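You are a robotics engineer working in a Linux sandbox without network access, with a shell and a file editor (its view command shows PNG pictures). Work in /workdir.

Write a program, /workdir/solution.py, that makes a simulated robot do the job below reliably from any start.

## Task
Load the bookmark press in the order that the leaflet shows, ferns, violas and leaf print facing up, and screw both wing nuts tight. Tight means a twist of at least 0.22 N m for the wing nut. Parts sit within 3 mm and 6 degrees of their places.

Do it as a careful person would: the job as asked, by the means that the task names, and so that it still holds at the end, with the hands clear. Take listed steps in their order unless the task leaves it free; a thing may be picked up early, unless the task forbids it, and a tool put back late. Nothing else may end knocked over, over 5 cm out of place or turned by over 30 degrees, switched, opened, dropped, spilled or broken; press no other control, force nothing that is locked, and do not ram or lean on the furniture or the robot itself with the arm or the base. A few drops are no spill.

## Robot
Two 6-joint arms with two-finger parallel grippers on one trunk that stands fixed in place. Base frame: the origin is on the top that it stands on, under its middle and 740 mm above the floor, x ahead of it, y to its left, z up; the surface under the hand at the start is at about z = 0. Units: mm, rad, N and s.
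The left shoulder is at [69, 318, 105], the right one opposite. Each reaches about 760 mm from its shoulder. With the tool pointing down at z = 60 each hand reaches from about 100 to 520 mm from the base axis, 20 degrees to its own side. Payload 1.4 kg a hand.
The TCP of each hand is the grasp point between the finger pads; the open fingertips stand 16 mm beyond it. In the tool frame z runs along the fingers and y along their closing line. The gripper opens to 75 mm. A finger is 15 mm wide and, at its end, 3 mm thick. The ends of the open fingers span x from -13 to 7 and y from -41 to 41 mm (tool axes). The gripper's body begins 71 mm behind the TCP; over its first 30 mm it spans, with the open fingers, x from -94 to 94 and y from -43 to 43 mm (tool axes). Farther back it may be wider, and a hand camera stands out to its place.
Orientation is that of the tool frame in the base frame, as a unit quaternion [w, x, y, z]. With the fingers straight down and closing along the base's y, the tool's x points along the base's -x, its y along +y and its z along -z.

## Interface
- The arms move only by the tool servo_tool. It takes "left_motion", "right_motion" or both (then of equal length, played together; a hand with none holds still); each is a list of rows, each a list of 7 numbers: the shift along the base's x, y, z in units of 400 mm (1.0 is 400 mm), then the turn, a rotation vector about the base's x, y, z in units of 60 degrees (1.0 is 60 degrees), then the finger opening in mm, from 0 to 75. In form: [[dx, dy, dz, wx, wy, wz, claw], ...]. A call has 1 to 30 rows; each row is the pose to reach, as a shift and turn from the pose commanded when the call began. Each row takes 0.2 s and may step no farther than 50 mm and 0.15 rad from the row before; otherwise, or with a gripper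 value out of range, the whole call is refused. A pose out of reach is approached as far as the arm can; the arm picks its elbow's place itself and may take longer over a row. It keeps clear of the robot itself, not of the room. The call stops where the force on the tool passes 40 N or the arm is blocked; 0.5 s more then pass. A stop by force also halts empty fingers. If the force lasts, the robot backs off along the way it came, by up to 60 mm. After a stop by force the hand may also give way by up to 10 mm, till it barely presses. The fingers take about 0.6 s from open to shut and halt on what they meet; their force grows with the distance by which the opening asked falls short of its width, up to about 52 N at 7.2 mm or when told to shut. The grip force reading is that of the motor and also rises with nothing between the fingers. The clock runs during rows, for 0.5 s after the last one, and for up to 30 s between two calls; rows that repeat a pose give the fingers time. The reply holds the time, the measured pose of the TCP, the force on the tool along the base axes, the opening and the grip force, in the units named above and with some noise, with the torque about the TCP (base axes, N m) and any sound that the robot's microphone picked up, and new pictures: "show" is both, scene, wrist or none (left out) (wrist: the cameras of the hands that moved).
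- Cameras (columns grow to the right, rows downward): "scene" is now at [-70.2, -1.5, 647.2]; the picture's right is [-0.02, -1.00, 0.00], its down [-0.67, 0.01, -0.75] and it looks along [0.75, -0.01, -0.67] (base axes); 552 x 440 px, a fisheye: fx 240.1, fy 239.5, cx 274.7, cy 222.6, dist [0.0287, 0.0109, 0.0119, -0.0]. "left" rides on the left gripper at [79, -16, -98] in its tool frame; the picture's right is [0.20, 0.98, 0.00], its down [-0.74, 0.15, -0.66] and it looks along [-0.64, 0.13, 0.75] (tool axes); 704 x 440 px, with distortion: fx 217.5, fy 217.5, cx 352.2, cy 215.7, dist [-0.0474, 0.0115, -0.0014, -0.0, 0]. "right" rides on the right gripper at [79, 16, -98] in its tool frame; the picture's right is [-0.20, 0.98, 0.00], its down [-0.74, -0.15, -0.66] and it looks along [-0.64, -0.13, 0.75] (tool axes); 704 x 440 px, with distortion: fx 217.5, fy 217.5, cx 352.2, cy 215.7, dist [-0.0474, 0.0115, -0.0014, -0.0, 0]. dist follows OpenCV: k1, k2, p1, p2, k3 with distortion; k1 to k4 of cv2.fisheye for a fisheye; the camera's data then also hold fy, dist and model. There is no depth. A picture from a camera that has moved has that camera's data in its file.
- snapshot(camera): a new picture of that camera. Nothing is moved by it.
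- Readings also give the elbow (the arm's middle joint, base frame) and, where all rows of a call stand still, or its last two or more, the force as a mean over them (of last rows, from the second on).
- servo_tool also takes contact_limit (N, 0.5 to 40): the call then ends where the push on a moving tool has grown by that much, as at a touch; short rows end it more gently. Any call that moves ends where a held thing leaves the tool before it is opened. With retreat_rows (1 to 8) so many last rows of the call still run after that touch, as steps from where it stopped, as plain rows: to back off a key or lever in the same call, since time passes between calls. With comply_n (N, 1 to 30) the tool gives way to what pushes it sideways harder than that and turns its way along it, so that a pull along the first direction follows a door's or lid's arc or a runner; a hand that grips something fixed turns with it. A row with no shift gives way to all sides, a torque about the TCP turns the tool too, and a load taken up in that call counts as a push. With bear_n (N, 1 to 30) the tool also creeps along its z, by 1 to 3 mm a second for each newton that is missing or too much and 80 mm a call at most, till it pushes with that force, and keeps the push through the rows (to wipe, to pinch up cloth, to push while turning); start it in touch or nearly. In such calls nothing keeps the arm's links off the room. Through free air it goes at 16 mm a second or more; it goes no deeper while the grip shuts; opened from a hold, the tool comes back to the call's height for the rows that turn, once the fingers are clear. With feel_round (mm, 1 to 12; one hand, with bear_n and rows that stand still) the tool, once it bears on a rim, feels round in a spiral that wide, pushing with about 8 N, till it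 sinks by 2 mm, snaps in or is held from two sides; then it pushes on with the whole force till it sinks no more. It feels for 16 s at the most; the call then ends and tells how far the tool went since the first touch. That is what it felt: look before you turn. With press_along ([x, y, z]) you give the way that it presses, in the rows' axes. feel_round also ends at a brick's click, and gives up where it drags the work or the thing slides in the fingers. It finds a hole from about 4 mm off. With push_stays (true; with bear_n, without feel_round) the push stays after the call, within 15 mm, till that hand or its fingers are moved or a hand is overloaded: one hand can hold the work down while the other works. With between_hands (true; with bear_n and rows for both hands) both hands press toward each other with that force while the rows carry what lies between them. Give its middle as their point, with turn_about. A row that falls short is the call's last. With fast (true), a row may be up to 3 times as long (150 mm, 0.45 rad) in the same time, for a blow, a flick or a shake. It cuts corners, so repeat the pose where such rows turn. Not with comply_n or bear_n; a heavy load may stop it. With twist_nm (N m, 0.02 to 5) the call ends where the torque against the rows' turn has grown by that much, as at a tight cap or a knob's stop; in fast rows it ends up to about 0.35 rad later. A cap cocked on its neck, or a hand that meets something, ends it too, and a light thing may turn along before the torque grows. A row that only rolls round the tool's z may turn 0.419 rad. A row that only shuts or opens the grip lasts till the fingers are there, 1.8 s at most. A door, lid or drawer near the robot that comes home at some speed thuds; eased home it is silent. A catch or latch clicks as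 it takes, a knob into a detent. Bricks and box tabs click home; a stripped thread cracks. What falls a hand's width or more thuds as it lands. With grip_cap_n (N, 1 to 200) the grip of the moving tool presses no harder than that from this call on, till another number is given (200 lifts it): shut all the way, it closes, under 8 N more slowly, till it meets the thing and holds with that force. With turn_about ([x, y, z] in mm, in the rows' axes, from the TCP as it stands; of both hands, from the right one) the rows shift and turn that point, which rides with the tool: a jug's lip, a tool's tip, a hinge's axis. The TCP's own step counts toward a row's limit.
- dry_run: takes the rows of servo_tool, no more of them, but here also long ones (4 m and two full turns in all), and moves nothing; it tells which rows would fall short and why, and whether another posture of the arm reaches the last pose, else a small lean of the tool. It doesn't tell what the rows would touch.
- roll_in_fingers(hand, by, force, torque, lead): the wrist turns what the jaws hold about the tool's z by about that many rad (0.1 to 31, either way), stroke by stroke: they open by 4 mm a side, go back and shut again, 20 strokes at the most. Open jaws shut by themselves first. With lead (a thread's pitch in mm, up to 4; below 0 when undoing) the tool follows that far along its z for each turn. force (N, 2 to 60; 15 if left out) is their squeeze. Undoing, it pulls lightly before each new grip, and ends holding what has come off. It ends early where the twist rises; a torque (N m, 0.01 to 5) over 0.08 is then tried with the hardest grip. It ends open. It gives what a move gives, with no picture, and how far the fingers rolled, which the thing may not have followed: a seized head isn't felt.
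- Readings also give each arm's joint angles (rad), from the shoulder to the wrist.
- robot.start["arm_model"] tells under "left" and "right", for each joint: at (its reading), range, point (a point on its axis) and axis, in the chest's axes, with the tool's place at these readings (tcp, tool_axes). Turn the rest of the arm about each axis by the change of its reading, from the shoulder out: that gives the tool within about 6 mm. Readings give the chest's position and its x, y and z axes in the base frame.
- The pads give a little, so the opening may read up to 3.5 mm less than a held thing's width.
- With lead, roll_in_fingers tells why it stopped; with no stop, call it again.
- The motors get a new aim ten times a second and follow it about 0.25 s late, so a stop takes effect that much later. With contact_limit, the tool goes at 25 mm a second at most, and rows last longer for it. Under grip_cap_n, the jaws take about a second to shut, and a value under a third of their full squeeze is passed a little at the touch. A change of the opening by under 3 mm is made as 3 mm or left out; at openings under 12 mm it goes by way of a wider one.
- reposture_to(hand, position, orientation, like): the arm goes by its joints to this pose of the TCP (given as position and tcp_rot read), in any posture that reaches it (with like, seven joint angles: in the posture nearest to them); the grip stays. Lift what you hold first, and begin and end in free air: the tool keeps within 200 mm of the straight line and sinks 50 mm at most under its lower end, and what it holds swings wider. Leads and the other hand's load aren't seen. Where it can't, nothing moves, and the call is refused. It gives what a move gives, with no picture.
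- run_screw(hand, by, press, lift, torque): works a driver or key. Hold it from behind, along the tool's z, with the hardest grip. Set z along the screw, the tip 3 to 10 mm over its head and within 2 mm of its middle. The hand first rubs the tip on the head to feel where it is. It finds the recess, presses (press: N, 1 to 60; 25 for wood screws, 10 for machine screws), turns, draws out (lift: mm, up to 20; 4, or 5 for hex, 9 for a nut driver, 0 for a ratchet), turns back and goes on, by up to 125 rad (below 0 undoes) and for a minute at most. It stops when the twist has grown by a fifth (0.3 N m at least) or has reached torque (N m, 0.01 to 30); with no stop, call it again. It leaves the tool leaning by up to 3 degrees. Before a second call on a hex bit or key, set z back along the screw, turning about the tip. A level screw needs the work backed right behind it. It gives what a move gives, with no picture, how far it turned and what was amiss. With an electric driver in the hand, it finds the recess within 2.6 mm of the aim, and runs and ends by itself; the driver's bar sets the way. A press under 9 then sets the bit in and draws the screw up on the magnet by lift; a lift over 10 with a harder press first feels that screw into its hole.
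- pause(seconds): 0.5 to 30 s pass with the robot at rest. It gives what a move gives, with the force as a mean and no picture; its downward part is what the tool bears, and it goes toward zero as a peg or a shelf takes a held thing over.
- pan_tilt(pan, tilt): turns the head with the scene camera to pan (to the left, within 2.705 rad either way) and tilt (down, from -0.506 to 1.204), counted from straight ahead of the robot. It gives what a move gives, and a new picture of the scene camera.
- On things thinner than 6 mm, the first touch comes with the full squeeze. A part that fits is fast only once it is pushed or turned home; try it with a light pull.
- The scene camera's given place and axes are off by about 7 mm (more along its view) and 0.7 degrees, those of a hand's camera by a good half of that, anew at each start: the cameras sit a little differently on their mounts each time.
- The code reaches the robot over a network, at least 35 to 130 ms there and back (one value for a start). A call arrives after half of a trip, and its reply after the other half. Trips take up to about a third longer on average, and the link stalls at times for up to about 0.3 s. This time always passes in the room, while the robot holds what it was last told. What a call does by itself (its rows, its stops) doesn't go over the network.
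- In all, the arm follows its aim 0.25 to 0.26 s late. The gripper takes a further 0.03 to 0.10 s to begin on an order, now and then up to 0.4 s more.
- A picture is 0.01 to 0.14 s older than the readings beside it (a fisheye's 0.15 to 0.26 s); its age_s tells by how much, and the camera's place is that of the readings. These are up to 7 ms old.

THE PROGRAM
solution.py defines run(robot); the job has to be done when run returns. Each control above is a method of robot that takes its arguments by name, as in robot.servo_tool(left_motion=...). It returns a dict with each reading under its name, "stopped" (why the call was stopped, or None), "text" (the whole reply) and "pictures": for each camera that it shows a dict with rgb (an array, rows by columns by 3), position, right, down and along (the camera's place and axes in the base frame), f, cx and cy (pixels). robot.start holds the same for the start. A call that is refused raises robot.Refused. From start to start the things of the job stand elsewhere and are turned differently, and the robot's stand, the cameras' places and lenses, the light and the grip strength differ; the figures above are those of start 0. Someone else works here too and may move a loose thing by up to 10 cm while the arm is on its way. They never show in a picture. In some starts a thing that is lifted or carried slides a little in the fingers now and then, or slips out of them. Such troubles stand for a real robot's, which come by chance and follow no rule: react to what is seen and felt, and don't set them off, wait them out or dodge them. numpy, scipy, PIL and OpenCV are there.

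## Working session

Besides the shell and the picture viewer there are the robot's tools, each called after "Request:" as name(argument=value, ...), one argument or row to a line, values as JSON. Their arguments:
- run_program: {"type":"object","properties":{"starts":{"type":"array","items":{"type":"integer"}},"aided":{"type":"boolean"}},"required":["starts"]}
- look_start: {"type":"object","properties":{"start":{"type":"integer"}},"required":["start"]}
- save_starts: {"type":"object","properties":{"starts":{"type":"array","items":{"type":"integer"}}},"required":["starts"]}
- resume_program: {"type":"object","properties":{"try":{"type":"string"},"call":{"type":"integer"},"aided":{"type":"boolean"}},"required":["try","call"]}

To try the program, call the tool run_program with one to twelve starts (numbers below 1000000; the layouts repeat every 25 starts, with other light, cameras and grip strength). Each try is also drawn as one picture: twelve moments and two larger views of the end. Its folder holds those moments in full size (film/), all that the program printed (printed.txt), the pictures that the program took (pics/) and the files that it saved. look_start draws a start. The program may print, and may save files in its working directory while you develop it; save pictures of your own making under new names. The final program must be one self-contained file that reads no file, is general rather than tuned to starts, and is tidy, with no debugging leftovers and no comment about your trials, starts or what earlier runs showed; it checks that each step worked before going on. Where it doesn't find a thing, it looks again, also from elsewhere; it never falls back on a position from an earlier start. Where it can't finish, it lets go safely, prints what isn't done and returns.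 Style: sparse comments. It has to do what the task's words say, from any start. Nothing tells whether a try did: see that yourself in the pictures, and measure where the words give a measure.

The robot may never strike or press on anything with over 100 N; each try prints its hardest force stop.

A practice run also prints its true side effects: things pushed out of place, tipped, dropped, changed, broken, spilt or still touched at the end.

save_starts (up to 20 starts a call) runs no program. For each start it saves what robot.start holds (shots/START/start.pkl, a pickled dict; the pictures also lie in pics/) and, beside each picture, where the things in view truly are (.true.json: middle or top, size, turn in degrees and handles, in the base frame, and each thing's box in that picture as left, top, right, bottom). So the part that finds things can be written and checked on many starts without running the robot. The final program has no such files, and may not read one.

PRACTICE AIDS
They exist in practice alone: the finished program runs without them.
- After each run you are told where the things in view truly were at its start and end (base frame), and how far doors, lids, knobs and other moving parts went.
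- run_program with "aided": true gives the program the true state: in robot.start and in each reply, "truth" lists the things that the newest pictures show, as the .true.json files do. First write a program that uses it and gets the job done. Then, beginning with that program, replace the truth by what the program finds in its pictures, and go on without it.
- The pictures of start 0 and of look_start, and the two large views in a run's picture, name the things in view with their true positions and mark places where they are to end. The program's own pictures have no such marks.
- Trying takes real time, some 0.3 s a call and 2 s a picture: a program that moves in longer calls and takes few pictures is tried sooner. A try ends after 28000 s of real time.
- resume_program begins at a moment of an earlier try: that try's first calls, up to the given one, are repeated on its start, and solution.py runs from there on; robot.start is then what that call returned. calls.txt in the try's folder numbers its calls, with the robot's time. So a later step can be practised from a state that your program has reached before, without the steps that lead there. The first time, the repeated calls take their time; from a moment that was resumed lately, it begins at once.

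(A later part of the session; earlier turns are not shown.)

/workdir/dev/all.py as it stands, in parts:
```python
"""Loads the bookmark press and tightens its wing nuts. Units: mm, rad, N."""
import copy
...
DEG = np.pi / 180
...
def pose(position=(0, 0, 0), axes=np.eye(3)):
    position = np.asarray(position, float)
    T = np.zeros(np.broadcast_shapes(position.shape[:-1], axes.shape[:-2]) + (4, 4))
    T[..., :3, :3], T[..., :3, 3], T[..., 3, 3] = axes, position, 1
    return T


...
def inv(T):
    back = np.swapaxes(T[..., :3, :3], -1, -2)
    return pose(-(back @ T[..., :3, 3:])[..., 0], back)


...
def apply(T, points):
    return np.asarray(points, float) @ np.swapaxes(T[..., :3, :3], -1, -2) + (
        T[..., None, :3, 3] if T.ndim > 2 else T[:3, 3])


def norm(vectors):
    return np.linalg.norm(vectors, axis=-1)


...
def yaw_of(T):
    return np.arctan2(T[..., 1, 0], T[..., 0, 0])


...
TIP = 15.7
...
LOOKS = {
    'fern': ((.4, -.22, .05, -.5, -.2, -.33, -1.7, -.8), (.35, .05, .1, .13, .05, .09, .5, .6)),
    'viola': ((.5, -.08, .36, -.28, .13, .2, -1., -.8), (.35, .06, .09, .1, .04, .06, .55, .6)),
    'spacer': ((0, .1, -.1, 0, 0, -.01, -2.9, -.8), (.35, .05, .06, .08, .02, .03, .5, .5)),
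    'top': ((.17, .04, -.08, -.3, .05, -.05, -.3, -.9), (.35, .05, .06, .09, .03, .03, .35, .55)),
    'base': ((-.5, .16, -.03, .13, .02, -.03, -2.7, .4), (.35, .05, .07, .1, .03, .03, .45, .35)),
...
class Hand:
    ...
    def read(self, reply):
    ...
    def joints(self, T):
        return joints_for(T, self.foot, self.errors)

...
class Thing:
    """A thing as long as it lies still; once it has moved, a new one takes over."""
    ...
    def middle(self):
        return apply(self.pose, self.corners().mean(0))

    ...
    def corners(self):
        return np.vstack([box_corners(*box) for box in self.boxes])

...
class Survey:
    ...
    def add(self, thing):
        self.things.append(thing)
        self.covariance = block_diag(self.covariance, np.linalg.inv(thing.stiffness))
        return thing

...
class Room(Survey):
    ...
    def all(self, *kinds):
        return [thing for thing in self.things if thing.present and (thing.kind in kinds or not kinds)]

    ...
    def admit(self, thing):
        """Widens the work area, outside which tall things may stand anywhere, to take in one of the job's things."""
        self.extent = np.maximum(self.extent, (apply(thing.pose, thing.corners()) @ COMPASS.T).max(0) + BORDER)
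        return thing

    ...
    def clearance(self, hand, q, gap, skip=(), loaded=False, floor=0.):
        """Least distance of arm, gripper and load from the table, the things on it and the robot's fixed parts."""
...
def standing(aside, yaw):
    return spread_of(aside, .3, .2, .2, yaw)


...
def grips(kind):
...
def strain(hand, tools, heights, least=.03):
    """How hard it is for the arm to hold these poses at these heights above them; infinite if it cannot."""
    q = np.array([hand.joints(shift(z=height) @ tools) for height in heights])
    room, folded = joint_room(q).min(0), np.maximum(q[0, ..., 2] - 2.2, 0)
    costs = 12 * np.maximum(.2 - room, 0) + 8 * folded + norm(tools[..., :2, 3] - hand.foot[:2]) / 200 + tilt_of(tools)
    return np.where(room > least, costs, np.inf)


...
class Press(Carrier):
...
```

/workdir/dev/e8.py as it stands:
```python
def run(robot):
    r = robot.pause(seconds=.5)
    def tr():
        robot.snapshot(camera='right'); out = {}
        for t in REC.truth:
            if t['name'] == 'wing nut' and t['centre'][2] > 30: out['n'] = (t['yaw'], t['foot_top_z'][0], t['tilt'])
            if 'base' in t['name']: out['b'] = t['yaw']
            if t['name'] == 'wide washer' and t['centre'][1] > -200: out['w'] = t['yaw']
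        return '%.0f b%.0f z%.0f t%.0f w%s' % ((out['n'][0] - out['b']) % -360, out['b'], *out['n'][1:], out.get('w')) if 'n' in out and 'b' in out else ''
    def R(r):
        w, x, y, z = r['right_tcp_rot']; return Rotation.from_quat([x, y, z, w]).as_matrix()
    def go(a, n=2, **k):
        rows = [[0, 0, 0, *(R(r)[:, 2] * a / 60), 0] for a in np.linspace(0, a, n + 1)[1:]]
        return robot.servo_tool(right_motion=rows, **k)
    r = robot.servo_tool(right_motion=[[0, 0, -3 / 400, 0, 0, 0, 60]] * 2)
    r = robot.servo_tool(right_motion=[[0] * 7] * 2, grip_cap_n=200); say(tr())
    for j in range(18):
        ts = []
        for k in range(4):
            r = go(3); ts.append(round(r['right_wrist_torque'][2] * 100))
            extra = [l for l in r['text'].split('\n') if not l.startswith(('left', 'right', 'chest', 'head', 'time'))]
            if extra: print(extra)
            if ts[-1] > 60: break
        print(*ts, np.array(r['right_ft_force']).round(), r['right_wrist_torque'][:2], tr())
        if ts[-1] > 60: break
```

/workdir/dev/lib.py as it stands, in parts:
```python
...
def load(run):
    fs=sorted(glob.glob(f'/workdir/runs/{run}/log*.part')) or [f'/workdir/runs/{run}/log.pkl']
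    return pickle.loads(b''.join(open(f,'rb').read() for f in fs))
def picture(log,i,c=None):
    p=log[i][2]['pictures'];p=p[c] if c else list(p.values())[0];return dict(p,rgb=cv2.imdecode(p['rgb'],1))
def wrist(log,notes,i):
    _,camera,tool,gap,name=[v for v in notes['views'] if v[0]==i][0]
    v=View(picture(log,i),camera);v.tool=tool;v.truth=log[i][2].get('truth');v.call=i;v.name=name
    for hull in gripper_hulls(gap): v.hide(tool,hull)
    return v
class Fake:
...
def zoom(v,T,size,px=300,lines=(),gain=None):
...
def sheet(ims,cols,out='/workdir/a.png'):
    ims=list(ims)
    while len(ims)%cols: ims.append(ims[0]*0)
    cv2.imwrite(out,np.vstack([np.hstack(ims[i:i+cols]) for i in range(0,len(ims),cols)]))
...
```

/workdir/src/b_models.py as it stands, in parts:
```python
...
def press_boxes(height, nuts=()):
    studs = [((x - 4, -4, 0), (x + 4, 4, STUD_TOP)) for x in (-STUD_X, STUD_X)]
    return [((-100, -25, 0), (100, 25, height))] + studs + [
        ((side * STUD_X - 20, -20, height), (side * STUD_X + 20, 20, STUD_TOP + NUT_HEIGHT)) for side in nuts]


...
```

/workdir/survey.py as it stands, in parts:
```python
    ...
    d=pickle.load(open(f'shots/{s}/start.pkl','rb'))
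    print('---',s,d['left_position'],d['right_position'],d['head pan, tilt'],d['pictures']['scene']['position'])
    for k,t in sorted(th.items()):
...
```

```bash
cd /workdir && cat src/h_watch.py; sed -n 1,200p src/e_hand.py
```

```text
# ---------------------------------------------------------------- looking

def spread_of(aside, up, roll, pitch, yaw):
    return np.r_[aside, aside, up, np.array([roll, pitch, yaw]) * DEG]


def standing(aside, yaw):
    return spread_of(aside, .3, .2, .2, yaw)


def posture(q):
    return np.stack([q[..., 0], q[..., 1:4].sum(-1), q[..., 4], q[..., 5]], -1)


class Watch(Room):
    def look(self, hand):
        view = hand.look()
        view.hide_balls(*self.shade(self.other(hand), self.other(hand).q))
        if hand.held:
            view.held = self.follow_grasp(hand, view)
            for box in hand.held.boxes:
                view.hide(view.tool @ hand.grasp, box_corners(*box))
        return self.take(view)

    @staticmethod
    def follow_grasp(hand, view):
        """Measures how the held thing lies in the fingers; it may have slid or pivoted. Narrow fingers hide too much."""
        carry = adjoint(inv(hand.grasp))
        fits = [locate(view, hand.held.model, view.tool @ hand.grasp, carry @ covariance(spread) @ carry.T)
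                for spread in ([1.5, 1, 1.5, 3 * DEG, 3 * DEG, 2 * DEG], [6, 1, 5, 4 * DEG, 10 * DEG, 3 * DEG])]
        fit = fits[int(fits[1].score > fits[0].score + .06)]
        if fit.score > (.45 if hand.held.print else .36) and hand.gap > 15:
            hand.grasp = inv(view.tool) @ fit.pose
        return fit

    @staticmethod
    def shade(hand, q):
        """Balls that cover all that the arm may hide."""
        centres, radii = hand.balls(q, 75, True)
        return np.vstack([centres, hand.foot, hand.foot * [1, 1, .3]]), np.r_[radii + 8, 55, 65]

    @staticmethod
    def in_sight(hand, tools, points, reach=330):
        """Which of the points the camera would see from each tool pose, with the fingers as in the last picture."""
        local = apply(inv(tools @ hand.mount), points)
        shown = hand.last_view.shows(hand.last_view.pixels(local))
        return shown & (local[..., 2] > 40) & (norm(local) < reach)

    def vantages(self, hand, centre, above=0., wide=1., count=500):
        """Random clear poses from which the camera looks toward the centre."""
        yaw, pitch, lean, ahead, aside, height = self.random.uniform(
            (-np.pi, -.4, -.4, -50 * wide, -70 * wide, 85), (np.pi, .4, .4, 50, 70 * wide, 135), (count, 6)).T
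        tools = level(*centre[:2], above, yaw) @ shift(ahead, aside, height) @ downward(0, pitch, lean)
        q = hand.joints(tools)
        good = np.flatnonzero(joint_room(q) > .06)[:80]
        good = good[self.clearance(hand, q[good], 75, loaded=True) > (22 if hand.calibrated else 36)]
        return tools[good], q[good]

    def tour(self, hand, things, count):
        """Looks at the things from postures as different as can be, to learn the arm's errors."""
        hand.look()
        views, marks = [], np.concatenate([apply(t.pose, [(x, 0, 0) for x in (-90, 0, 90)]) for t in things])
        tools, q = map(np.concatenate, zip(*[self.vantages(hand, t.middle(), 10.) for t in things]))
        shown, worth = self.in_sight(hand, tools, marks), np.ones(len(marks))
        novelty = np.full(len(q), 1.2)
        for _ in range(min(count, len(q))):
            k = np.argmax((shown @ worth) ** .5 * novelty - .1 * norm(q - hand.aim))
            novelty = np.minimum(novelty, norm((posture(q) - posture(q[k])) * [1.5, 2, 2, .6]))
            with suppress(Trouble):
                self.travel(hand, tools[k])
                worth[shown[k]] *= .6
                views.append(hand.look())
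                views[-1].others = self.shade(self.other(hand), self.other(hand).q)
        if len(views) < 3:
            return
        hand.find_fingers(views)
        for view in views:
            view.hide_balls(*view.others)
            self.take(view)
        self.review(views)
        self.review(views)
        hand.calibrated = sum(bool(view.sightings) for view in views) > 2

    def calibrate(self, hand):
        things = sorted(self.all(*LOOKS), key=lambda thing: norm(thing.middle() - hand.foot))
        things = things[:1] + [thing for thing in things[1:] if norm(thing.middle() - hand.foot) < 560]
        for _ in range(2):
            if not hand.calibrated:
                self.tour(hand, things, 8)
        if not hand.calibrated:
            raise Trouble(f'the {hand.name} camera does not find the parts')

    def view_of(self, place, above=0., hand=None, radius=25., unlike=()):
        """A close picture of the place, from another side than these views."""
        marks = place + radius * np.vstack([0 * Z, ring(0 * Z, 1, 8)[:, :3]])
        hands = [hand] if hand else sorted(self.hands, key=lambda h: norm(place - h.foot) + 200 * (not h.calibrated))
        for hand, wide in itertools.product(hands, (1, 3)):
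            tools, q = self.vantages(hand, place, above, wide)
            if not len(q):
                continue
            self.calibrate(hand)
            rays = (tools @ hand.mount)[:, :3, 3] - place
            merit = self.in_sight(hand, tools, marks, 480).mean(1) * 4 - norm(rays) / 100 - .15 * norm(q - hand.aim)
            for view in unlike:
                merit += 2 * np.minimum(norm(unit(rays) - unit(view.camera[:3, 3] - place)), .7)
            for k in np.argsort(-merit)[:3]:
                with suppress(Trouble):
                    self.travel(hand, tools[k])
                    return self.look(hand)
        raise Trouble('no arm can look there')

    def views_of(self, place, count, **options):
        views = []
        for _ in range(count):
            views.append(self.view_of(place, unlike=views, **options))
        return views


# ---------------------------------------------------------------- hands

def gripper_balls(gap):
    """Balls (x, y, z, radius) that cover the gripper."""
    balls = [(x, y, -87, 16) for x in (-78, -44, -8) for y in (-30, 0, 30)]
    balls += [(x, y, -72, 12) for x in (-56, -5) for y in (-50, 50)]
    balls += [(-44, 0, z, 38) for z in (-115, -150)] + [(x, 0, -116, 18) for x in (20, 55)]
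    for side in (1, -1):
        balls += [(-86, side * (gap / 2 + y), -55, 6) for y in (5, 17)]
        for z, back, thick in ((TIP - 1, -6, 2), (10, -9, 3), (4, -14, 4), (-4, -20, 5.5), (-13, -27, 7.3),
                               (-25, -36, 12), (-40, -62, 19), (-62, -91, 24)):
            r = thick / 2
            balls += [(x, side * (gap / 2 + r), z, r) for x in np.linspace(6.7 - r, back + r, 3 + (z < -50))]
    return np.array(balls, float)


class Hand:
    def __init__(self, robot, name):
        start, model = robot.start, robot.start['arm_model'][name]
        self.robot, self.name = robot, name
        self.foot = np.r_[model['point'][0][:2], 0] + start['chest position']
        self.mirrored = model['axis'][0][2] < 0
        self.errors, self.berth = np.zeros(len(ERROR_SPREAD)), 0.
        self.q, self.slack, self.calibrated = None, 0., False
        self.held = self.hold = self.grasp = None
        self.read(start)
        self.aim, self.opening, self.home = self.q.copy(), 75., self.tool()[:3, 3]
        self.mount = inv(forward(self.q, self.foot)[0]) @ View(start['pictures'][name]).camera

    def read(self, reply):
        q = np.array(reply[self.name + '_joint angles'])[[0, 1, 3, 4, 5, 6]]
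        if self.mirrored:
            q = q * [-1, 1, 1, 1, -1, -1] + [0, 0, 0, 0, np.pi, 0]
        q = inverse(pose(reply[self.name + '_position'], forward(q, self.foot)[0][:3, :3]), self.foot)
        if self.q is not None:
            self.slack = np.clip(self.slack - (q[0] - self.q[0]) / PLAY, -1, 1)
        self.q, self.reply = q, reply
        self.gap = reply[self.name + '_finger_gap']
        self.force = np.array(reply.get(self.name + '_mean force', reply[self.name + '_ft_force']))
        self.torque = np.array(reply[self.name + '_wrist_torque'])

    def tool(self):
        return true_tool(self.q, self.slack, self.foot, self.errors)

    def aimed(self):
        return true_tool(self.aim, 0, self.foot, self.errors)

    def joints(self, T):
        return joints_for(T, self.foot, self.errors)

    def reaches(self, T, room=.03):
        return joint_room(self.joints(T)) > room

    def balls(self, q, gap, loaded=False):
        """Centres and radii of balls that cover what the hand holds, the gripper and, last, the arm's links."""
        local = np.vstack([gripper_balls(gap), np.r_[self.mount[:3, 3] - 3 * Z, 21]])
        if loaded and self.held:
            load = self.held.balls()
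            local = np.vstack([np.c_[apply(self.grasp, load[:, :3]), load[:, 3]], local])
        shoulder, elbow, cuff, wrist = np.moveaxis(forward(q, self.foot)[1], -2, 0)
        knuckle = elbow - rot(q[..., :1] * Z) @ rot(q[..., 1:3].sum(-1)[..., None] * Y) @ (60 * X)
        limbs = [shoulder + t * (elbow - shoulder) for t in (.25, .5, .75, 1)]
        limbs += [knuckle + t * (cuff - knuckle) for t in (0, .25, .5, .75, 1)] + [wrist]
        centres = apply(true_tool(q, 0, self.foot, self.errors), local[:, :3])
        return np.concatenate([centres, np.stack(limbs, -2)], -2), np.r_[local[:, 3], [42.] * 9, 55.]

    def run(self, path, opening=None, rest=1, may_stop=False, **options):
        """Plays joint targets as rows; returns whether they all ran."""
        self.opening = self.opening if opening is None else float(np.clip(opening, 0, 75))
        path = list(path) + [path[-1]] * rest
        while path:
            begin, poses = forward(self.aim, self.foot)[0], forward(np.array(path[:30]), self.foot)[0]
            turns = log6(pose(axes=poses[:, :3, :3] @ begin[:3, :3].T))[:, 3:]
            count = max(1, int(np.argmax(np.r_[norm(turns) > 3, True])))
            rows = np.c_[(poses[:, :3, 3] - begin[:3, 3]) / 400, turns / (60 * DEG), [self.opening] * len(poses)]
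            try:
                reply = self.robot.servo_tool(**{self.name + '_motion': rows[:count].tolist()}, **options)
            except self.robot.Refused as refusal:
                raise Trouble(f'a move was refused: {refusal}')
            self.read(reply)
            if reply['stopped'] or 'out of reach' in reply['text']:
                self.aim = self.q.copy()
                self.berth = min(self.berth + 5 * ('would meet' in reply['text']), 15)
                if may_stop:
                    return False
                raise Trouble(f"the {self.name} arm was stopped: {reply['stopped'] or 'out of reach'}")
            self.aim, path = path[count - 1], path[count:]
        return True

    def paced(self, path, step, swing=.13):
        """Resamples a dense joint path into rows that slow down toward the end."""
        poses = forward(path, self.foot)[0]
        moves = log6(inv(poses[:-1]) @ poses[1:])
        done = np.r_[0, np.cumsum(np.maximum(norm(moves[:, :3]) / step, norm(moves[:, 3:]) / swing) + 1e-9)]
        count = int(done[-1] * 1.05) + 2
        shares = np.minimum(np.arange(count, 0, -1) / 2.5, 1)
        marks = np.cumsum(shares) / shares.sum() * done[-1]
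        return np.stack([np.interp(marks, done, column) for column in path.T], 1)

    def straight(self, *targets):
        stops = [self.aimed(), *targets]
        lines = [between(a, b, np.linspace(0, 1, 12)) for a, b in zip(stops, stops[1:])]
        return self.joints(np.concatenate(lines))

    def glide(self, *targets, step=20., **options):
        path = self.straight(*targets)
        if joint_room(path).min() < min(-.005, joint_room(self.aim) - .005):
            raise Trouble('a pose is out of reach')
        return self.run(self.paced(path, step), **options)

    def creep(self, target, heights, points=((0, 25, TIP), (0, -25, TIP)), tolerance=.6, early=0):
        """Sinks through these heights over the target, steering these points of the tool onto it.

        The joints stick, and their error stays steady only while they keep moving one way.
        """
        points, steer, wanted = np.array(points, float), np.zeros(4), apply(target, points)
        middle = wanted.mean(0)
        arms = np.cross(Z, wanted - middle)
        self.glide(shift(z=heights[0] + 5) @ target, shift(z=heights[0]) @ target, step=8., rest=0)
        for done, height in enumerate(heights):
            off = wanted + height * Z - apply(self.tool(), points)
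            miss = norm(off[:, :2]).max()
            if done == len(heights) - 1 or (done >= early > 0 and miss < tolerance):
                return miss
            step = np.r_[off.mean(0), (arms * off).sum() / ((arms ** 2).sum() + 1)]
            step[[0, 1, 3]] *= miss > tolerance / 2
            steer = np.clip(steer + step * (.7 if done < 2 else .45), (-5, -5, -3.5, -.03), (5, 5, 6, .03))
            aim = pose(middle + steer[:3] + heights[done + 1] * Z) @ turn(Z, steer[3]) @ pose(-middle) @ target
            self.run([self.joints(aim)], rest=0)

    def nudge(self, move, step=4., **options):
        """A short straight move from the present aim, which keeps what steering has gained."""
        return self.glide(pose(move) @ self.aimed(), step=step, **options)

    def raised(self, T, height):
        """The pose above T, leaning outward and drawn in as far as the arm needs."""
        out = unit((T[:3, 3] - self.foot) * [1, 1, 0])
        choices = np.array([pose(T[:3, 3] + height * Z - 1.2 * lean * out, rot(np.cross(out, Z) * lean * DEG) @ T[:3, :3])
                            for lean in (0, 2, 4, 7, 10, 14)])
        return choices[np.argmax(self.reaches(choices))]

    def pressing(self, T, force):
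        """Joint targets at which the soft joints hold the tool at T while it pushes straight down with this force."""
        q = self.joints(T)
        heights = forward(q[..., None, :] + 1e-4 * np.vstack([np.zeros(6), np.eye(6)]), self.foot)[0][..., 2, 3]
        return q - force * (heights[..., 1:] - heights[..., :1]) / 1e-4 / STIFFNESS

    def grip(self, opening, **options):
        return self.run([self.aim], opening, **options)

    def look(self):
        view = View(self.robot.snapshot(camera=self.name)['pictures'][self.name], self.tool() @ self.mount)
        view.hand, view.q, view.slack, view.gap = self, self.q, self.slack, self.gap
        self.place_view(view)
        self.mask_view(view)
        self.last_view = view
        return view

    def place_view(self, view):
        view.tool = true_tool(view.q, view.slack, self.foot, self.errors)
        view.camera = view.tool @ self.mount @ exp6(self.errors[20:])

    def mask_view(self, view):
        view.open[3:-3, 3:-3] = 1
        for hull in gripper_hulls(view.gap):
            view.hide(view.tool, hull)

    def camera_slopes(self, views):
        """How each view's camera moves with the arm's errors."""
        q, slack = np.array([view.q for view in views]), np.array([view.slack for view in views])
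        cameras = [true_tool(q, slack, self.foot, errors) @ self.mount @ exp6(errors[20:])
                   for errors in self.errors + np.vstack([0 * ERROR_SPREAD, np.diag(ERROR_SPREAD) / 100])]
        return np.moveaxis(log6(inv(cameras[0]) @ np.array(cameras[1:])), 0, -1) / (ERROR_SPREAD / 100)

    def find_fingers(self, views):
        """Measures where the camera sits relative to the fingers."""
        spread, found = [4, 4, 4, .15 * DEG, .15 * DEG, .15 * DEG], []
        for view in views:
            view.open[3:-3, 3:-3] = 1
            fit = locate(view, finger_edges(view.gap), view.tool, spread)
            found.append((fit.score, inv(fit.pose) @ view.camera))
        good = [T[:3, 3] for score, T in found if score > .8 * max(f[0] for f in found)]
        self.mount = pose(np.median(good, 0), self.mount[:3, :3])
        for view in views:
            self.place_view(view)
            self.mask_view(view)
```

```bash
cd /workdir/dev && cat > v1.py <<'E'
from lib import *
run=sys.argv[1];P=np.array(eval(sys.argv[2]),float);size=float(sys.argv[3]);a,b=map(int,sys.argv[4:6])
log,notes=load(run);ims=[]
for c in [v[0] for v in notes['views'] if a<=v[0]<=b]:
    v=wrist(log,notes,c)
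    if (inv(v.camera)@pose(P))[2,3]<20: continue
    im=zoom(v,pose(P),size,320);cv2.putText(im,f'{c} {v.name} {norm(v.camera[:3,3]-P):.0f}',(4,16),0,.55,(0,0,255),2);ims.append(im)
    print(c,[(t['centre'],t['tilt'],t['yaw']) for t in v.truth or [] if t['name']==(sys.argv[6] if len(sys.argv)>6 else 'wing nut')])
sheet(ims[:15],5)
E
python3 v1.py 038_start4 210,-138,8 80 47 310 | awk '$1<56 || $1>288'; python3 - <<'E'
import sys
sys.argv=['', '038_start4']
from lib import *
log,notes=load('038_start4');ims=[]
for c in [v[0] for v in notes['views'] if 47<v[0]<=53 or 290<v[0]<=310 or 640<v[0]<667]:
    v=wrist(log,notes,c);P=np.array([210,-138,8.]) if c<654 else np.array([181,-200,8.])
    im=zoom(v,pose(P),90,320);cv2.putText(im,f'{c} {v.name} {norm(v.camera[:3,3]-P):.0f}',(4,16),0,.55,(0,0,255),2);ims.append(im)
sheet(ims[:15],5)
E
```

```text
47 [([190.0, -140.0, 9.0], 90, 164.0), ([433.0, -44.0, 9.0], 90, 36.0)]
49 [([190.0, -140.0, 9.0], 90, 164.0), ([433.0, -44.0, 9.0], 90, 36.0)]
51 [([190.0, -140.0, 9.0], 90, 164.0), ([433.0, -44.0, 9.0], 90, 36.0)]
53 [([190.0, -140.0, 9.0], 90, 164.0), ([433.0, -44.0, 9.0], 90, 36.0)]
289 [([190.0, -140.0, 9.0], 90, 164.0), ([433.0, -44.0, 9.0], 90, 36.0)]
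293 [([190.0, -140.0, 9.0], 90, 164.0), ([433.0, -44.0, 9.0], 90, 36.0)]
304 [([188.0, -148.0, 8.0], 90, 129.0), ([433.0, -44.0, 9.0], 90, 36.0)]
306 [([188.0, -148.0, 8.0], 90, 129.0), ([433.0, -44.0, 9.0], 90, 36.0)]
308 [([188.0, -148.0, 8.0], 90, 129.0), ([433.0, -44.0, 9.0], 90, 36.0)]
310 [([188.0, -148.0, 8.0], 90, 129.0), ([433.0, -44.0, 9.0], 90, 36.0)]/workdir/dev/lib.py:28: RuntimeWarning: divide by zero encountered in scalar divide
  im=cv2.remap(v.rgb(0),w,None,cv2.INTER_CUBIC);im=(im*(gain or 235/np.percentile(im,99.5))).clip(0,255).astype(np.uint8)[...,::-1].copy()
/workdir/dev/lib.py:28: RuntimeWarning: invalid value encountered in multiply
  im=cv2.remap(v.rgb(0),w,None,cv2.INTER_CUBIC);im=(im*(gain or 235/np.percentile(im,99.5))).clip(0,255).astype(np.uint8)[...,::-1].copy()
/workdir/dev/lib.py:28: RuntimeWarning: invalid value encountered in cast
  im=cv2.remap(v.rgb(0),w,None,cv2.INTER_CUBIC);im=(im*(gain or 235/np.percentile(im,99.5))).clip(0,255).astype(np.uint8)[...,::-1].copy()
```

View /workdir/a.png

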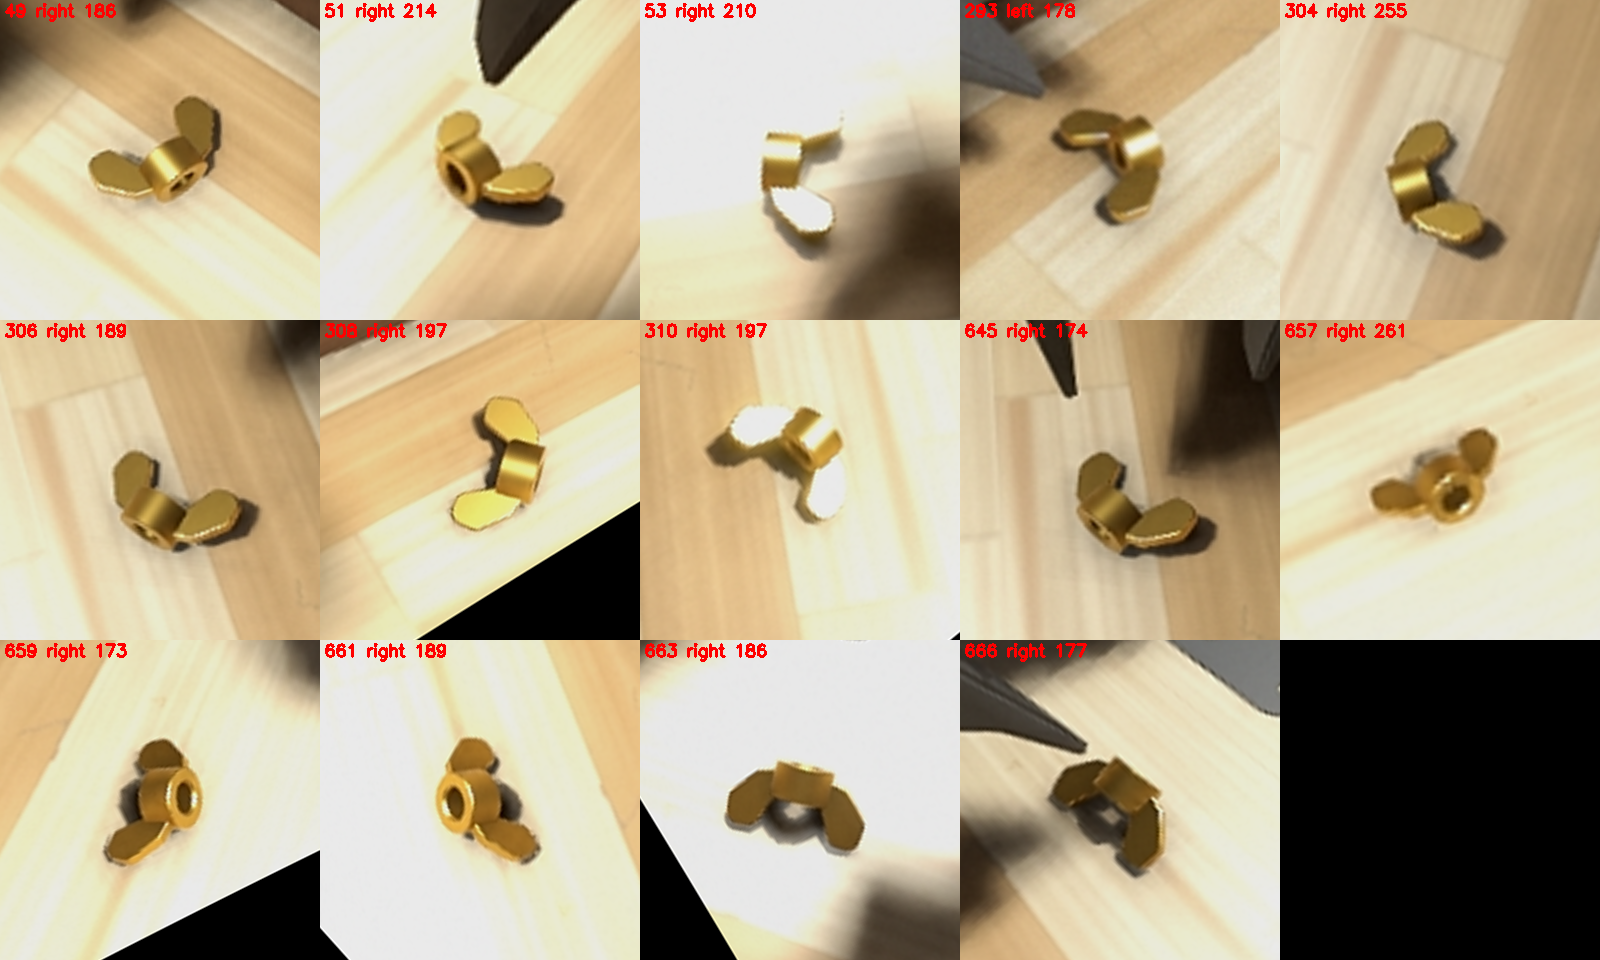

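```bash
cd /workdir && sed -n 125,190p src/d_search.py; grep -n "NUT\|HUB\|WING" src/b_models.py; sed -n '/^def nut_edges/,/^def /p' src/b_models.py; cat src/f_survey.py
```

```text
        inner, outer = (view.project(poses, rows[:, :3] + side * 9 * rows[:, 6:9]) for side in (-1, 1))
        middle = (inner + outer) / 2
        merit = agreement(sample(view.field(1.3), middle), unit(outer - inner), 0)
        merit += .4 * np.tanh(4 * (sample(light, inner) - sample(light, outer)))
        merit = np.where(view.shows(middle), merit, .15).mean(1)
        found.append((merit.max(), poses[merit.argmax()]))
    fits = [locate(view, leaflet_edges, T, [12, 5, 8, .7 * DEG, 2 * DEG, DEG])
            for _, T in sorted(found, key=lambda item: -item[0])[:4]]
    return max(fits, key=lambda fit: fit.score * min(fit.share, .6))


@lru_cache(24)
def metal(view, kind):
    """Per pixel, how much the colour is that of brass (nuts) or steel (washers) rather than of wood."""
    tone = tones(view.rgb()) - table_tone(view).astype(np.float32)
    if kind == 'nut':
        return np.clip((-tone[..., 2] - .2) / .3, 0, 1) * (tone[..., 1] > -.12)
    return (tone[..., 2] - tone[..., 1]) / .4


def evidence(views, kind, poses, points):
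    """The metal's colour at these points of each pose, averaged over the views that show them."""
    total, count = 0, .3
    for view in views:
        where = view.project(poses, points)
        weight = view.shows(where) * view.covers(poses[:, :3, 3], hidden=True)[:, None]
        total, count = total + weight * sample(metal(view, kind), where), count + weight
    return total / count


def brass_spots(views, places):
    """How much each place looks like a blob of brass of a nut's size."""
    core = np.vstack([ring(0 * Z, 5, 4), ring(0 * Z, 10, 8)])[:, :3]
    values = evidence(views, 'nut', pose(places), np.vstack([core, ring(0 * Z, 30, 10)[:, :3]]))
    return values[:, :len(core)].mean(1) - values[:, len(core):].mean(1)


def nut_pose(views, place, random):
    """Merit and pose of the nut near this place whose body is covered best by brass in all views."""
    count = 3000
    tilts = random.choice(NUT_TILTS, count, p=(.2, .45, .35))
    poses = (pose(place + random.normal(size=(count, 3)) * [4, 4, 2]) @ turn(Z, random.uniform(0, 2 * np.pi, count))
             @ turn(X, tilts) @ shift(z=-9))
    for scale in (1, .7, .5, .35, .25, .15, 0):
        sunk = np.maximum(-apply(poses, NUT_BODY)[..., 2].min(1), 0)
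        merit = evidence(views, 'nut', poses, NUT_BODY).mean(1) - .02 * sunk
        best = poses[np.argsort(-merit)[:int(8 + 60 * scale)]]
        steps = random.normal(size=(700, 6)) * scale * np.r_[[2.] * 3, [.2] * 3]
        poses = np.concatenate([best, np.resize(best, (700, 4, 4)) @ shift(z=9) @ exp6(steps) @ shift(z=-9)])
    return merit.max(), best[0]


def washer_merit(views, poses):
    """How much greyer than its surroundings a washer's face is at each pose, on its worse half."""
    points = np.vstack([ring(0 * Z, radius, 10)[:, :3] for radius in (8.5, 16)])
    values = evidence(views, 'washer', poses, points)
    return np.sort(values[:, :10] - values[:, 10:], 1)[:, :6].mean(1)


6:HUB_RADIUS, BORE_RADIUS, HUB_HEIGHT, WING_THICK, WING_WIDEST, NUT_HEIGHT = 8.3, 4.2, 10., 3., 13.5, 21.
7:WING_SPAN, PITCH = 38.6, 1.25
8:NUT_TILTS, HUB_LEVELS = np.array([0, 90, 123]) * DEG, (5., 8.4, 9.7)  # standing, lying, tipped onto its wings
9:WING = np.array([(8.3, 2.7), (12.3, 3.5), (18.8, 9.8), (19.9, 13.5), (18.7, 19), (16.8, 20.8), (11.6, 20.3),
92:    rows = cylinder_sides(0 * Z, HUB_RADIUS, 0, HUB_HEIGHT, eye, 6)
93:    for z, seen in ((0, eye[2] < 0), (HUB_HEIGHT, eye[2] > HUB_HEIGHT)):
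94:        rim = ring(z * Z, HUB_RADIUS, 24)
98:    for side, (a, b) in itertools.product((1, -1), zip(WING[:-1], WING[1:])):
101:        face = np.sign(eye[1]) * (-1 if outward @ (eye - a) > 0 else 1) * WING_THICK / 2 * Y
110:    hub = (np.hypot(x, y) < HUB_RADIUS + margin) & (abs(z - HUB_HEIGHT / 2) < HUB_HEIGHT / 2 + margin)
111:    wing = abs(y) < WING_THICK / 2 + margin
112:    for a, b in zip(WING, np.roll(WING, -1, 0)):
118:NUT_BODY = np.vstack([ring(z * Z, HUB_RADIUS - 1, 8)[:, :3] for z in (1, 5, 9)] + [
119:    np.insert(WING + inward * (WING.mean(0) - WING), 1, 0, 1) * [side, 1, 1] for side in (1, -1) for inward in (.12, .5)])
151:        ((side * STUD_X - 20, -20, height), (side * STUD_X + 20, 20, STUD_TOP + NUT_HEIGHT)) for side in nuts]
160:    nut=(nut_edges, [((-8, -8, 0), (8, 8, HUB_HEIGHT)), ((-20, -1.5, 4), (20, 1.5, NUT_HEIGHT))]),
def nut_edges(eye):
    rows = cylinder_sides(0 * Z, HUB_RADIUS, 0, HUB_HEIGHT, eye, 6)
    for z, seen in ((0, eye[2] < 0), (HUB_HEIGHT, eye[2] > HUB_HEIGHT)):
        rim = ring(z * Z, HUB_RADIUS, 24)
        if not seen:
            rim = rim[(rim[:, 6:9] * (eye - rim[:, :3])).sum(1) > 0]
        rows += [rim, ring(z * Z, BORE_RADIUS, 14)] if seen else [rim]
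    for side, (a, b) in itertools.product((1, -1), zip(WING[:-1], WING[1:])):
        a, b = np.array([side * a[0], 0, a[1]]), np.array([side * b[0], 0, b[1]])
        outward = side * np.cross(Y, unit(b - a))
        face = np.sign(eye[1]) * (-1 if outward @ (eye - a) > 0 else 1) * WING_THICK / 2 * Y
        rows.append(segment(a + face, b + face, outward, max(2, int(norm(b - a) / 1.6))))
    rows = np.vstack(rows)
    sight = rows[:, None, :3] + np.arange(1.5, 36, 1.5)[:, None] * unit(eye - rows[:, :3])[:, None]
    return rows[~in_nut(sight, -.4).any(1)]


def in_nut(points, margin=0.):
# ---------------------------------------------------------------- the map and the arms' errors

VIEW_NOISE = np.diag(np.r_[[.35] * 3, [.1 * DEG] * 3] ** 2)
SHAPE_NOISE = np.diag(np.r_[.15, .15, .4, .5 * DEG, .15 * DEG, .08 * DEG] ** 2)


def box_distance(points, low, high):
    beyond = np.maximum(np.subtract(low, points), points - high)
    return norm(np.maximum(beyond, 0)) + np.minimum(beyond.max(-1), 0)


class Thing:
    """A thing as long as it lies still; once it has moved, a new one takes over."""

    def __init__(self, kind, T, spread):
        self.kind, self.print = kind, kind if kind in LOOKS else None
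        self.model, self.boxes = SHAPES[kind]
        self.top = {'base': BASE_TOP, 'board': BOARD_TOP}.get(kind, 0.)
        self.expect(T, spread)

    def expect(self, T, spread):
        self.pose, self.prior, self.spread, self.present = T, T, spread, True
        self.stiffness = np.linalg.inv(covariance(spread))
        return self

    def at(self, T, spread):
        return copy.copy(self).expect(T, spread)

    def face(self):
        return self.pose @ shift(z=self.top)

    def middle(self):
        return apply(self.pose, self.corners().mean(0))

    def distance(self, points):
        return np.min([box_distance(apply(inv(self.pose), points), *box) for box in self.boxes], 0)

    def corners(self):
        return np.vstack([box_corners(*box) for box in self.boxes])

    def balls(self):
        """Balls (x, y, z, radius) that cover the thing."""
        balls = []
        for low, high in np.array(self.boxes, float):
            radius = (high - low).min() / 2
            lines = [np.linspace(a + radius, b - radius, int(np.ceil((b - a - 2 * radius) / 24)) + 1)
                     for a, b in zip(low, high)]
            balls += [(*centre, radius) for centre in itertools.product(*lines)]
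        return np.array(balls)


class Survey:
    """Estimates the arms' errors and the things' poses together from all wrist pictures."""

    def __init__(self, hands):
        self.hands, self.things, self.views = hands, [], []
        self.solve()

    def columns(self, item):
        size = len(ERROR_SPREAD)
        if isinstance(item, Hand):
            return np.arange(size) + size * self.hands.index(item)
        return np.arange(6) + size * len(self.hands) + 6 * self.things.index(item)

    def add(self, thing):
        self.things.append(thing)
        self.covariance = block_diag(self.covariance, np.linalg.inv(thing.stiffness))
        return thing

    def renew(self, thing, T, spread):
        thing.present = False
        return self.add(thing.at(T, spread))

    def doubt(self, view, thing):
        """Covariance of the thing's pose as it should appear in the view."""
        carry = adjoint(inv(thing.pose) @ view.camera)
        slope = np.c_[-carry @ view.hand.camera_slopes([view])[0], np.eye(6)]
        used = np.r_[self.columns(view.hand), self.columns(thing)]
        return slope @ self.covariance[np.ix_(used, used)] @ slope.T + carry @ VIEW_NOISE @ carry.T + SHAPE_NOISE

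    def sight(self, view, thing, widen=2.):
        view.sightings.pop(thing, None)
        if view.outline(thing.model, thing.pose)[4] < .3 or norm(view.eye(thing.pose)) > 450:
            return None
        fit = locate(view, thing.model, thing.pose, self.doubt(view, thing) * widen ** 2)
        if thing.print and thing.kind != 'base' and not resembles(view, fit.pose @ shift(z=thing.top), thing.print):
            fit.score = 0.
        if fit.score > (.4 if thing.print else .36) and fit.share > .3:
            sizes, ways = np.linalg.eigh(np.linalg.solve(np.eye(6) + fit.information @ SHAPE_NOISE, fit.information))
            view.sightings[thing] = (inv(view.camera) @ fit.pose, (ways * np.sqrt(abs(sizes))).T)
        return fit

    def take(self, view):
        view.sightings, view.things = {}, [thing for thing in self.things if thing.present and thing.model]
        self.views.append(view)
        view.fits = {thing: self.sight(view, thing) for thing in view.things}
        self.solve()
        return view

    def review(self, views):
        for view in views:
            view.fits = {thing: self.sight(view, thing) for thing in view.things}
        self.solve()

    def solve(self, scales=(30, 10, 4, 4)):
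        for scale in scales:
            normal = block_diag(*[np.diag(ERROR_SPREAD ** -2.)] * len(self.hands), *[t.stiffness for t in self.things])
            pull = -normal @ np.concatenate([hand.errors for hand in self.hands]
                                            + [log6(inv(t.prior) @ t.pose) for t in self.things])
            for hand in self.hands:
                views = [view for view in self.views if view.hand is hand and view.sightings]
                for view, slope in zip(views, hand.camera_slopes(views) if views else ()):
                    used = np.concatenate([self.columns(item) for item in (hand, *view.sightings)])
                    rows, misses, trust = self.equations(view, slope, scale)
                    normal[np.ix_(used, used)] += rows.T @ trust @ rows
                    pull[used] -= rows.T @ trust @ misses
            self.covariance = np.linalg.inv(normal)
            step = self.covariance @ pull
            for hand in self.hands:
                hand.errors = hand.errors + step[self.columns(hand)]
            for thing in self.things:
                thing.pose = thing.pose @ exp6(step[self.columns(thing)])
            for view in self.views:
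                view.hand.place_view(view)

    @staticmethod
    def equations(view, slope, scale):
        roots, carries, misses, view.astray = [], [], [], {}
        for thing, (local, root) in view.sightings.items():
            carry, miss = root @ adjoint(inv(local)), root @ log6(inv(view.camera @ local) @ thing.pose)
            view.astray[thing] = np.sqrt(miss @ np.linalg.solve(np.eye(6) + carry @ VIEW_NOISE @ carry.T, miss))
            weight = 1 / np.hypot(1, view.astray[thing] / scale)
            roots.append(weight * root), carries.append(weight * carry), misses.append(weight * miss)
        carries = np.vstack(carries)
        trust = np.linalg.inv(np.eye(len(carries)) + carries @ VIEW_NOISE @ carries.T)
        return np.c_[-carries @ slope, block_diag(*roots)], np.concatenate(misses), trust
```

```bash
cd /workdir/dev && python3 - <<'E'
from lib import *
log,notes=load('038_start4');ims=[]
for c in [v[0] for v in notes['views'] if 666<v[0]<=692]:
    v=wrist(log,notes,c);P=apply(v.tool,(0,0,TIP))
    im=zoom(v,pose(P),120 if c<680 else 330,400);cv2.putText(im,f'{c} {v.name}',(4,16),0,.55,(0,0,255),2);ims.append(im)
    print(c,[(t['centre'],t['tilt'],t['yaw']) for t in v.truth or [] if t['name']=='wing nut'])
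sheet(ims[:4],4)
for i in range(676,690):
    r=log[i][2]
    if 'right_position' in r: print(i,r['time'],r['right_position'],r['right_finger_gap'],r['right_ft_force'],[l for l in r['text'].split('\n') if 'sound' in l or 'thud' in l], (log[i][1].get('right_motion') or [[0]])[-1][-1])
E
```

```text
674 [([160.0, -202.0, 50.0], 123, 96.0), ([286.0, -2.0, 58.0], 0, 101.0)]
677 [([401.0, -251.0, 57.0], 33, 174.0), ([286.0, -2.0, 58.0], 0, 101.0)]
688 [([400.0, -257.0, 72.0], 31, 173.0), ([286.0, -2.0, 58.0], 0, 101.0)]
691 [([500.0, -146.0, 69.0], 77, 164.0), ([286.0, -2.0, 58.0], 0, 101.0)]
676 1108.6 [395.0, -269.1, 61.0] 9.8 [0.8, 0.8, 0.2] [] 0.0
678 1111.9 [396.1, -269.6, 30.1] 9.5 [0.2, -0.7, 0.4] [] 0.0
679 1112.7 [395.3, -269.1, 21.8] 9.5 [3.4, -2.9, -0.6] [] 0.0
680 1113.6 [394.1, -266.7, 17.5] 9.5 [-2.0, 1.7, 0.7] [] 0.0
681 1114.5 [394.0, -268.4, 16.9] 9.5 [-2.4, 2.4, 1.1] [] 0.0
682 1115.5 [394.4, -268.7, 17.0] 14.5 [-1.0, 1.4, 0.4] [] 14.625
683 1117.0 [394.4, -269.0, 18.9] 19.5 [-1.4, 0.8, -0.8] [] 19.75
684 1118.1 [394.8, -268.6, 20.7] 24.5 [-0.5, 2.3, -0.5] [] 24.875
685 1119.1 [395.3, -267.6, 23.1] 29.5 [0.3, -0.1, -0.3] [] 30.0
686 1120.5 [393.0, -282.9, 33.3] 29.5 [-0.8, 1.5, 0.1] [] 30.0
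687 1122.0 [392.5, -283.4, 62.4] 41.5 [-0.5, 0.1, -1.1] [] 42.0
689 1124.6 [435.2, -255.8, 77.9] 41.5 [0.1, -0.8, -0.5] [] 42.0
```

View /workdir/a.png

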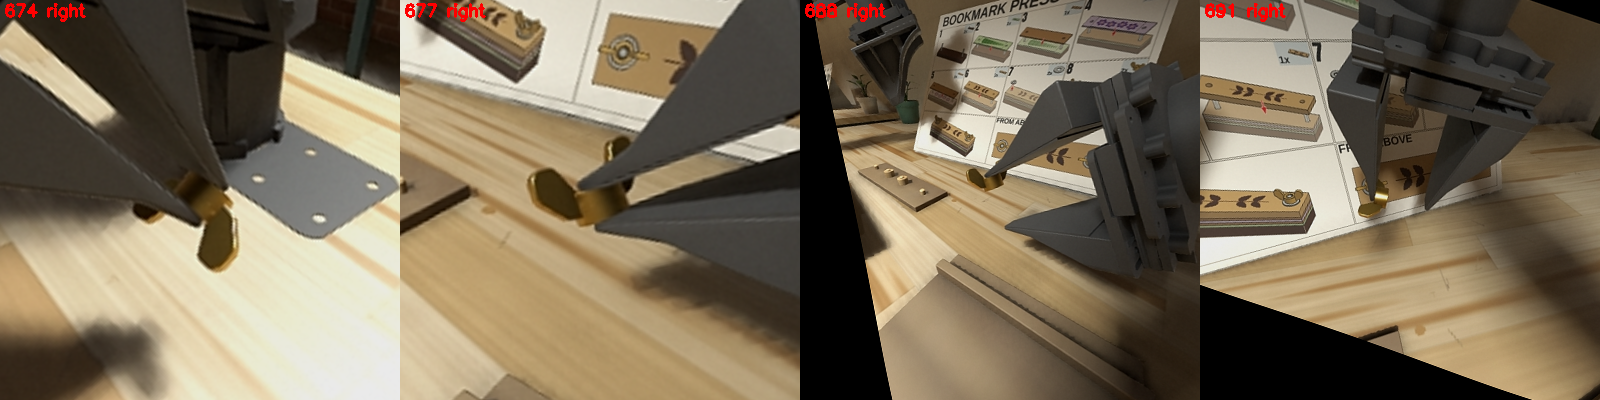

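```bash
cd /workdir/dev && cat >> lib.py <<'E'
def revive(run):
    log,notes=load(run);r=Fake(log);r.start=dict(r.start,pictures={c:picture(log,0,c) for c in r.start['pictures']});J=Press(r)
    for h,(e,m) in zip(J.hands,notes['hands']):
        h.errors,h.mount=e,m;h.calibrated=bool(abs(e).max()>1e-3);h.read([x[2] for x in log if 'left_position' in x[2]][-1]);h.aim=h.q.copy()
    for kind,T,present,top in notes['things']:
        t=Thing(kind,T,standing(1,1))
        if kind in LOOKS: J.admit(t)
        if present:
            t.top=top
            if kind=='base': t.boxes=press_boxes(top,{})
            J.add(t)
    return J,log,notes
E
cat > v2.py <<'E'
from lib import *
J,log,notes=revive('038_start4')
for t in J.all(): print(t.kind,t.middle(),yaw_of(t.pose)/DEG)
print(apply(J.all('leaflet')[0].pose,J.all('leaflet')[0].corners()))
nut=J.all('nut')[0];print(nut.pose)
for h in J.hands:
    g=grips('nut')[1];tools=nut.pose@g.tools;s=strain(h,tools,(0,14));print(h.name,np.isfinite(s).sum())
    q=h.joints(tools[np.isfinite(s)]);print(J.clearance(h,q,28,[nut],floor=-2.2))
    for t in J.all():
        if t is not nut: print(' ',t.kind,J.clearance(h,q,28,[o for o in J.all() if o is not t],floor=-22))
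E
python3 v2.py; sed -n 1,30p ../src/b_models.py; sed -n 140,165p ../src/b_models.py
```

```text
leaflet [675.12 -92.85 100.64] -79.96961429176328
board [410.52 -52.77   9.39] 94.32676320042518
rest [229.96 104.27   5.92] 166.43406213396176
rest [248.73 181.94   5.92] 166.48158188631675
rest [ 319.54 -286.5     5.92] 9.130583165913785
rest [ 331.6  -361.54    5.92] 9.130583165913785
rest [267.55 259.82   5.92] 166.4732298522235
base [301.55 -81.36  27.34] 86.80361709526831
nut [ 456.49 -114.19    6.21] 45.64169070690065
[[ 629.35  120.23  -73.86]
 [ 493.99   96.38    4.06]
 [ 780.32  147.26  196.7 ]
 [ 644.96  123.41  274.61]
 [ 705.29 -309.11  -73.33]
 [ 569.92 -332.96    4.58]
 [ 856.26 -282.08  197.22]
 [ 720.9  -305.93  275.14]]
[[   0.69   -0.1     0.72  450.22]
 [   0.71   -0.13   -0.7  -108.09]
 [   0.16    0.99   -0.01    6.34]
 [   0.      0.      0.      1.  ]]
left 0
[]
  leaflet []
  board []
  rest []
  rest []
  rest []
  rest []
  rest []
  base []
right 9
[ 1.51  0.77  0.   -0.78 -1.06 -1.36 -1.68 -2.03 -2.4 ]
  leaflet [10.44 18.32 26.37 28.7  28.42 28.12 27.79 27.44 27.07]
  board [ 1.51  0.77  0.   -0.78 -1.06 -1.36 -1.68 -2.03 -2.4 ]
  rest [29.91 30.1  29.48 28.7  28.42 28.12 27.79 27.44 27.07]
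  rest [29.91 30.1  29.48 28.7  28.42 28.12 27.79 27.44 27.07]
  rest [29.91 30.1  29.48 28.7  28.42 28.12 27.79 27.44 27.07]
  rest [29.91 30.1  29.48 28.7  28.42 28.12 27.79 27.44 27.07]
  rest [29.91 30.1  29.48 28.7  28.42 28.12 27.79 27.44 27.07]
  base [29.91 30.1  29.48 28.7  28.42 28.12 27.79 21.54 13.21]
# ---------------------------------------------------------------- shapes of the things

PLATE = np.array([100., 25.])
STUD_X, STUD_RADIUS, STUD_TOP, HOLE_RADIUS, BASE_TOP, REST_TOP = 82., 4., 58., 4.7, 18., 16.
WASHER_RADIUS, WASHER_HOLE, WASHER_THICK, WASHER_X, WASHER_TOP, BOARD_TOP = 12., 4.5, 2., 22., 20., 8.
HUB_RADIUS, BORE_RADIUS, HUB_HEIGHT, WING_THICK, WING_WIDEST, NUT_HEIGHT = 8.3, 4.2, 10., 3., 13.5, 21.
WING_SPAN, PITCH = 38.6, 1.25
NUT_TILTS, HUB_LEVELS = np.array([0, 90, 123]) * DEG, (5., 8.4, 9.7)  # standing, lying, tipped onto its wings
WING = np.array([(8.3, 2.7), (12.3, 3.5), (18.8, 9.8), (19.9, 13.5), (18.7, 19), (16.8, 20.8), (11.6, 20.3),
                 (7.4, 10.3)])
THICKNESS = {'fern': 4., 'viola': 4., 'spacer': 4., 'top': 12.}
WASHER_SEATS = shift((-WASHER_X, WASHER_X), 0, WASHER_TOP)
LEAFLET = np.array([210., 148.5])
LEAFLET_LEAN = turn(X, 63 * DEG) @ shift(y=LEAFLET[1])
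TIP = 15.7
FINGER_OUTLINE = np.array([(-35.8, 0, -25), (-6.4, 0, 14.5), (4.7, 0, 15), (6.7, 2.1, TIP), (6.75, 7.3, -12.8),
                           (6.6, 23, -50)])


def edge_rows(points, along, outward, darker=0., weight=1.):
    """Edge samples: point, direction, the way out of the face, whether the face is the darker side, weight."""
    rows = np.zeros((len(points), 11))
    rows[:, :3], rows[:, 3:6], rows[:, 6:9], rows[:, 9], rows[:, 10] = points, along, outward, darker, weight
    return rows


def segment(a, b, outward, count, **kind):
    a, b = np.asarray(a, float), np.asarray(b, float)
    return edge_rows(a + np.outer((np.arange(count) + .5) / count, b - a), unit(b - a), outward, **kind)

    hulls = [box_corners((-60, -50, -105), (8, 50, -77))]
    for side in (1, -1):
        tip = np.vstack([FINGER_OUTLINE[1:5], (-27, 0, -13), (-27, 7, -13)])
        root = np.vstack([tip[3:], (7, 0, -13), (7, 24, -52), (7, 0, -70), (7, 24, -76), (-70, 0, -70), (-70, 24, -70)])
        hulls += [part * [1, side, 1] + side * gap / 2 * Y for part in (tip, root)]
    return hulls + [box_corners((-20, gap / 2 - 40, -80), (7, gap / 2 + 24, -68))]


def press_boxes(height, nuts=()):
    studs = [((x - 4, -4, 0), (x + 4, 4, STUD_TOP)) for x in (-STUD_X, STUD_X)]
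    return [((-100, -25, 0), (100, 25, height))] + studs + [
        ((side * STUD_X - 20, -20, height), (side * STUD_X + 20, 20, STUD_TOP + NUT_HEIGHT)) for side in nuts]


SHAPES = {kind: (plate_edges(thick), [((-100, -25, -thick), (100, 25, 0))]) for kind, thick in THICKNESS.items()}
SHAPES.update(
    base=(press_edges(BASE_TOP), press_boxes(BASE_TOP)),
    board=(board_edges, [((-95, -25, 0), (95, 25, BOARD_TOP))] + [
        ((x - 4, -4, 0), (x + 4, 4, 22)) for x in (-75, -WASHER_X, WASHER_X, 75)]),
    washer=(washer_edges, [((-12, -12, -WASHER_THICK), (12, 12, 0))]),
    nut=(nut_edges, [((-8, -8, 0), (8, 8, HUB_HEIGHT)), ((-20, -1.5, 4), (20, 1.5, NUT_HEIGHT))]),
    leaflet=(leaflet_edges, [((-218, -155, -150), (218, 156, 8))]),
    rest=(None, [((-70, -38, 0), (70, 38, 3.5))] + [((x - 4, -38, 0), (x + 4, 38, REST_TOP)) for x in (-50, 50)]))
```

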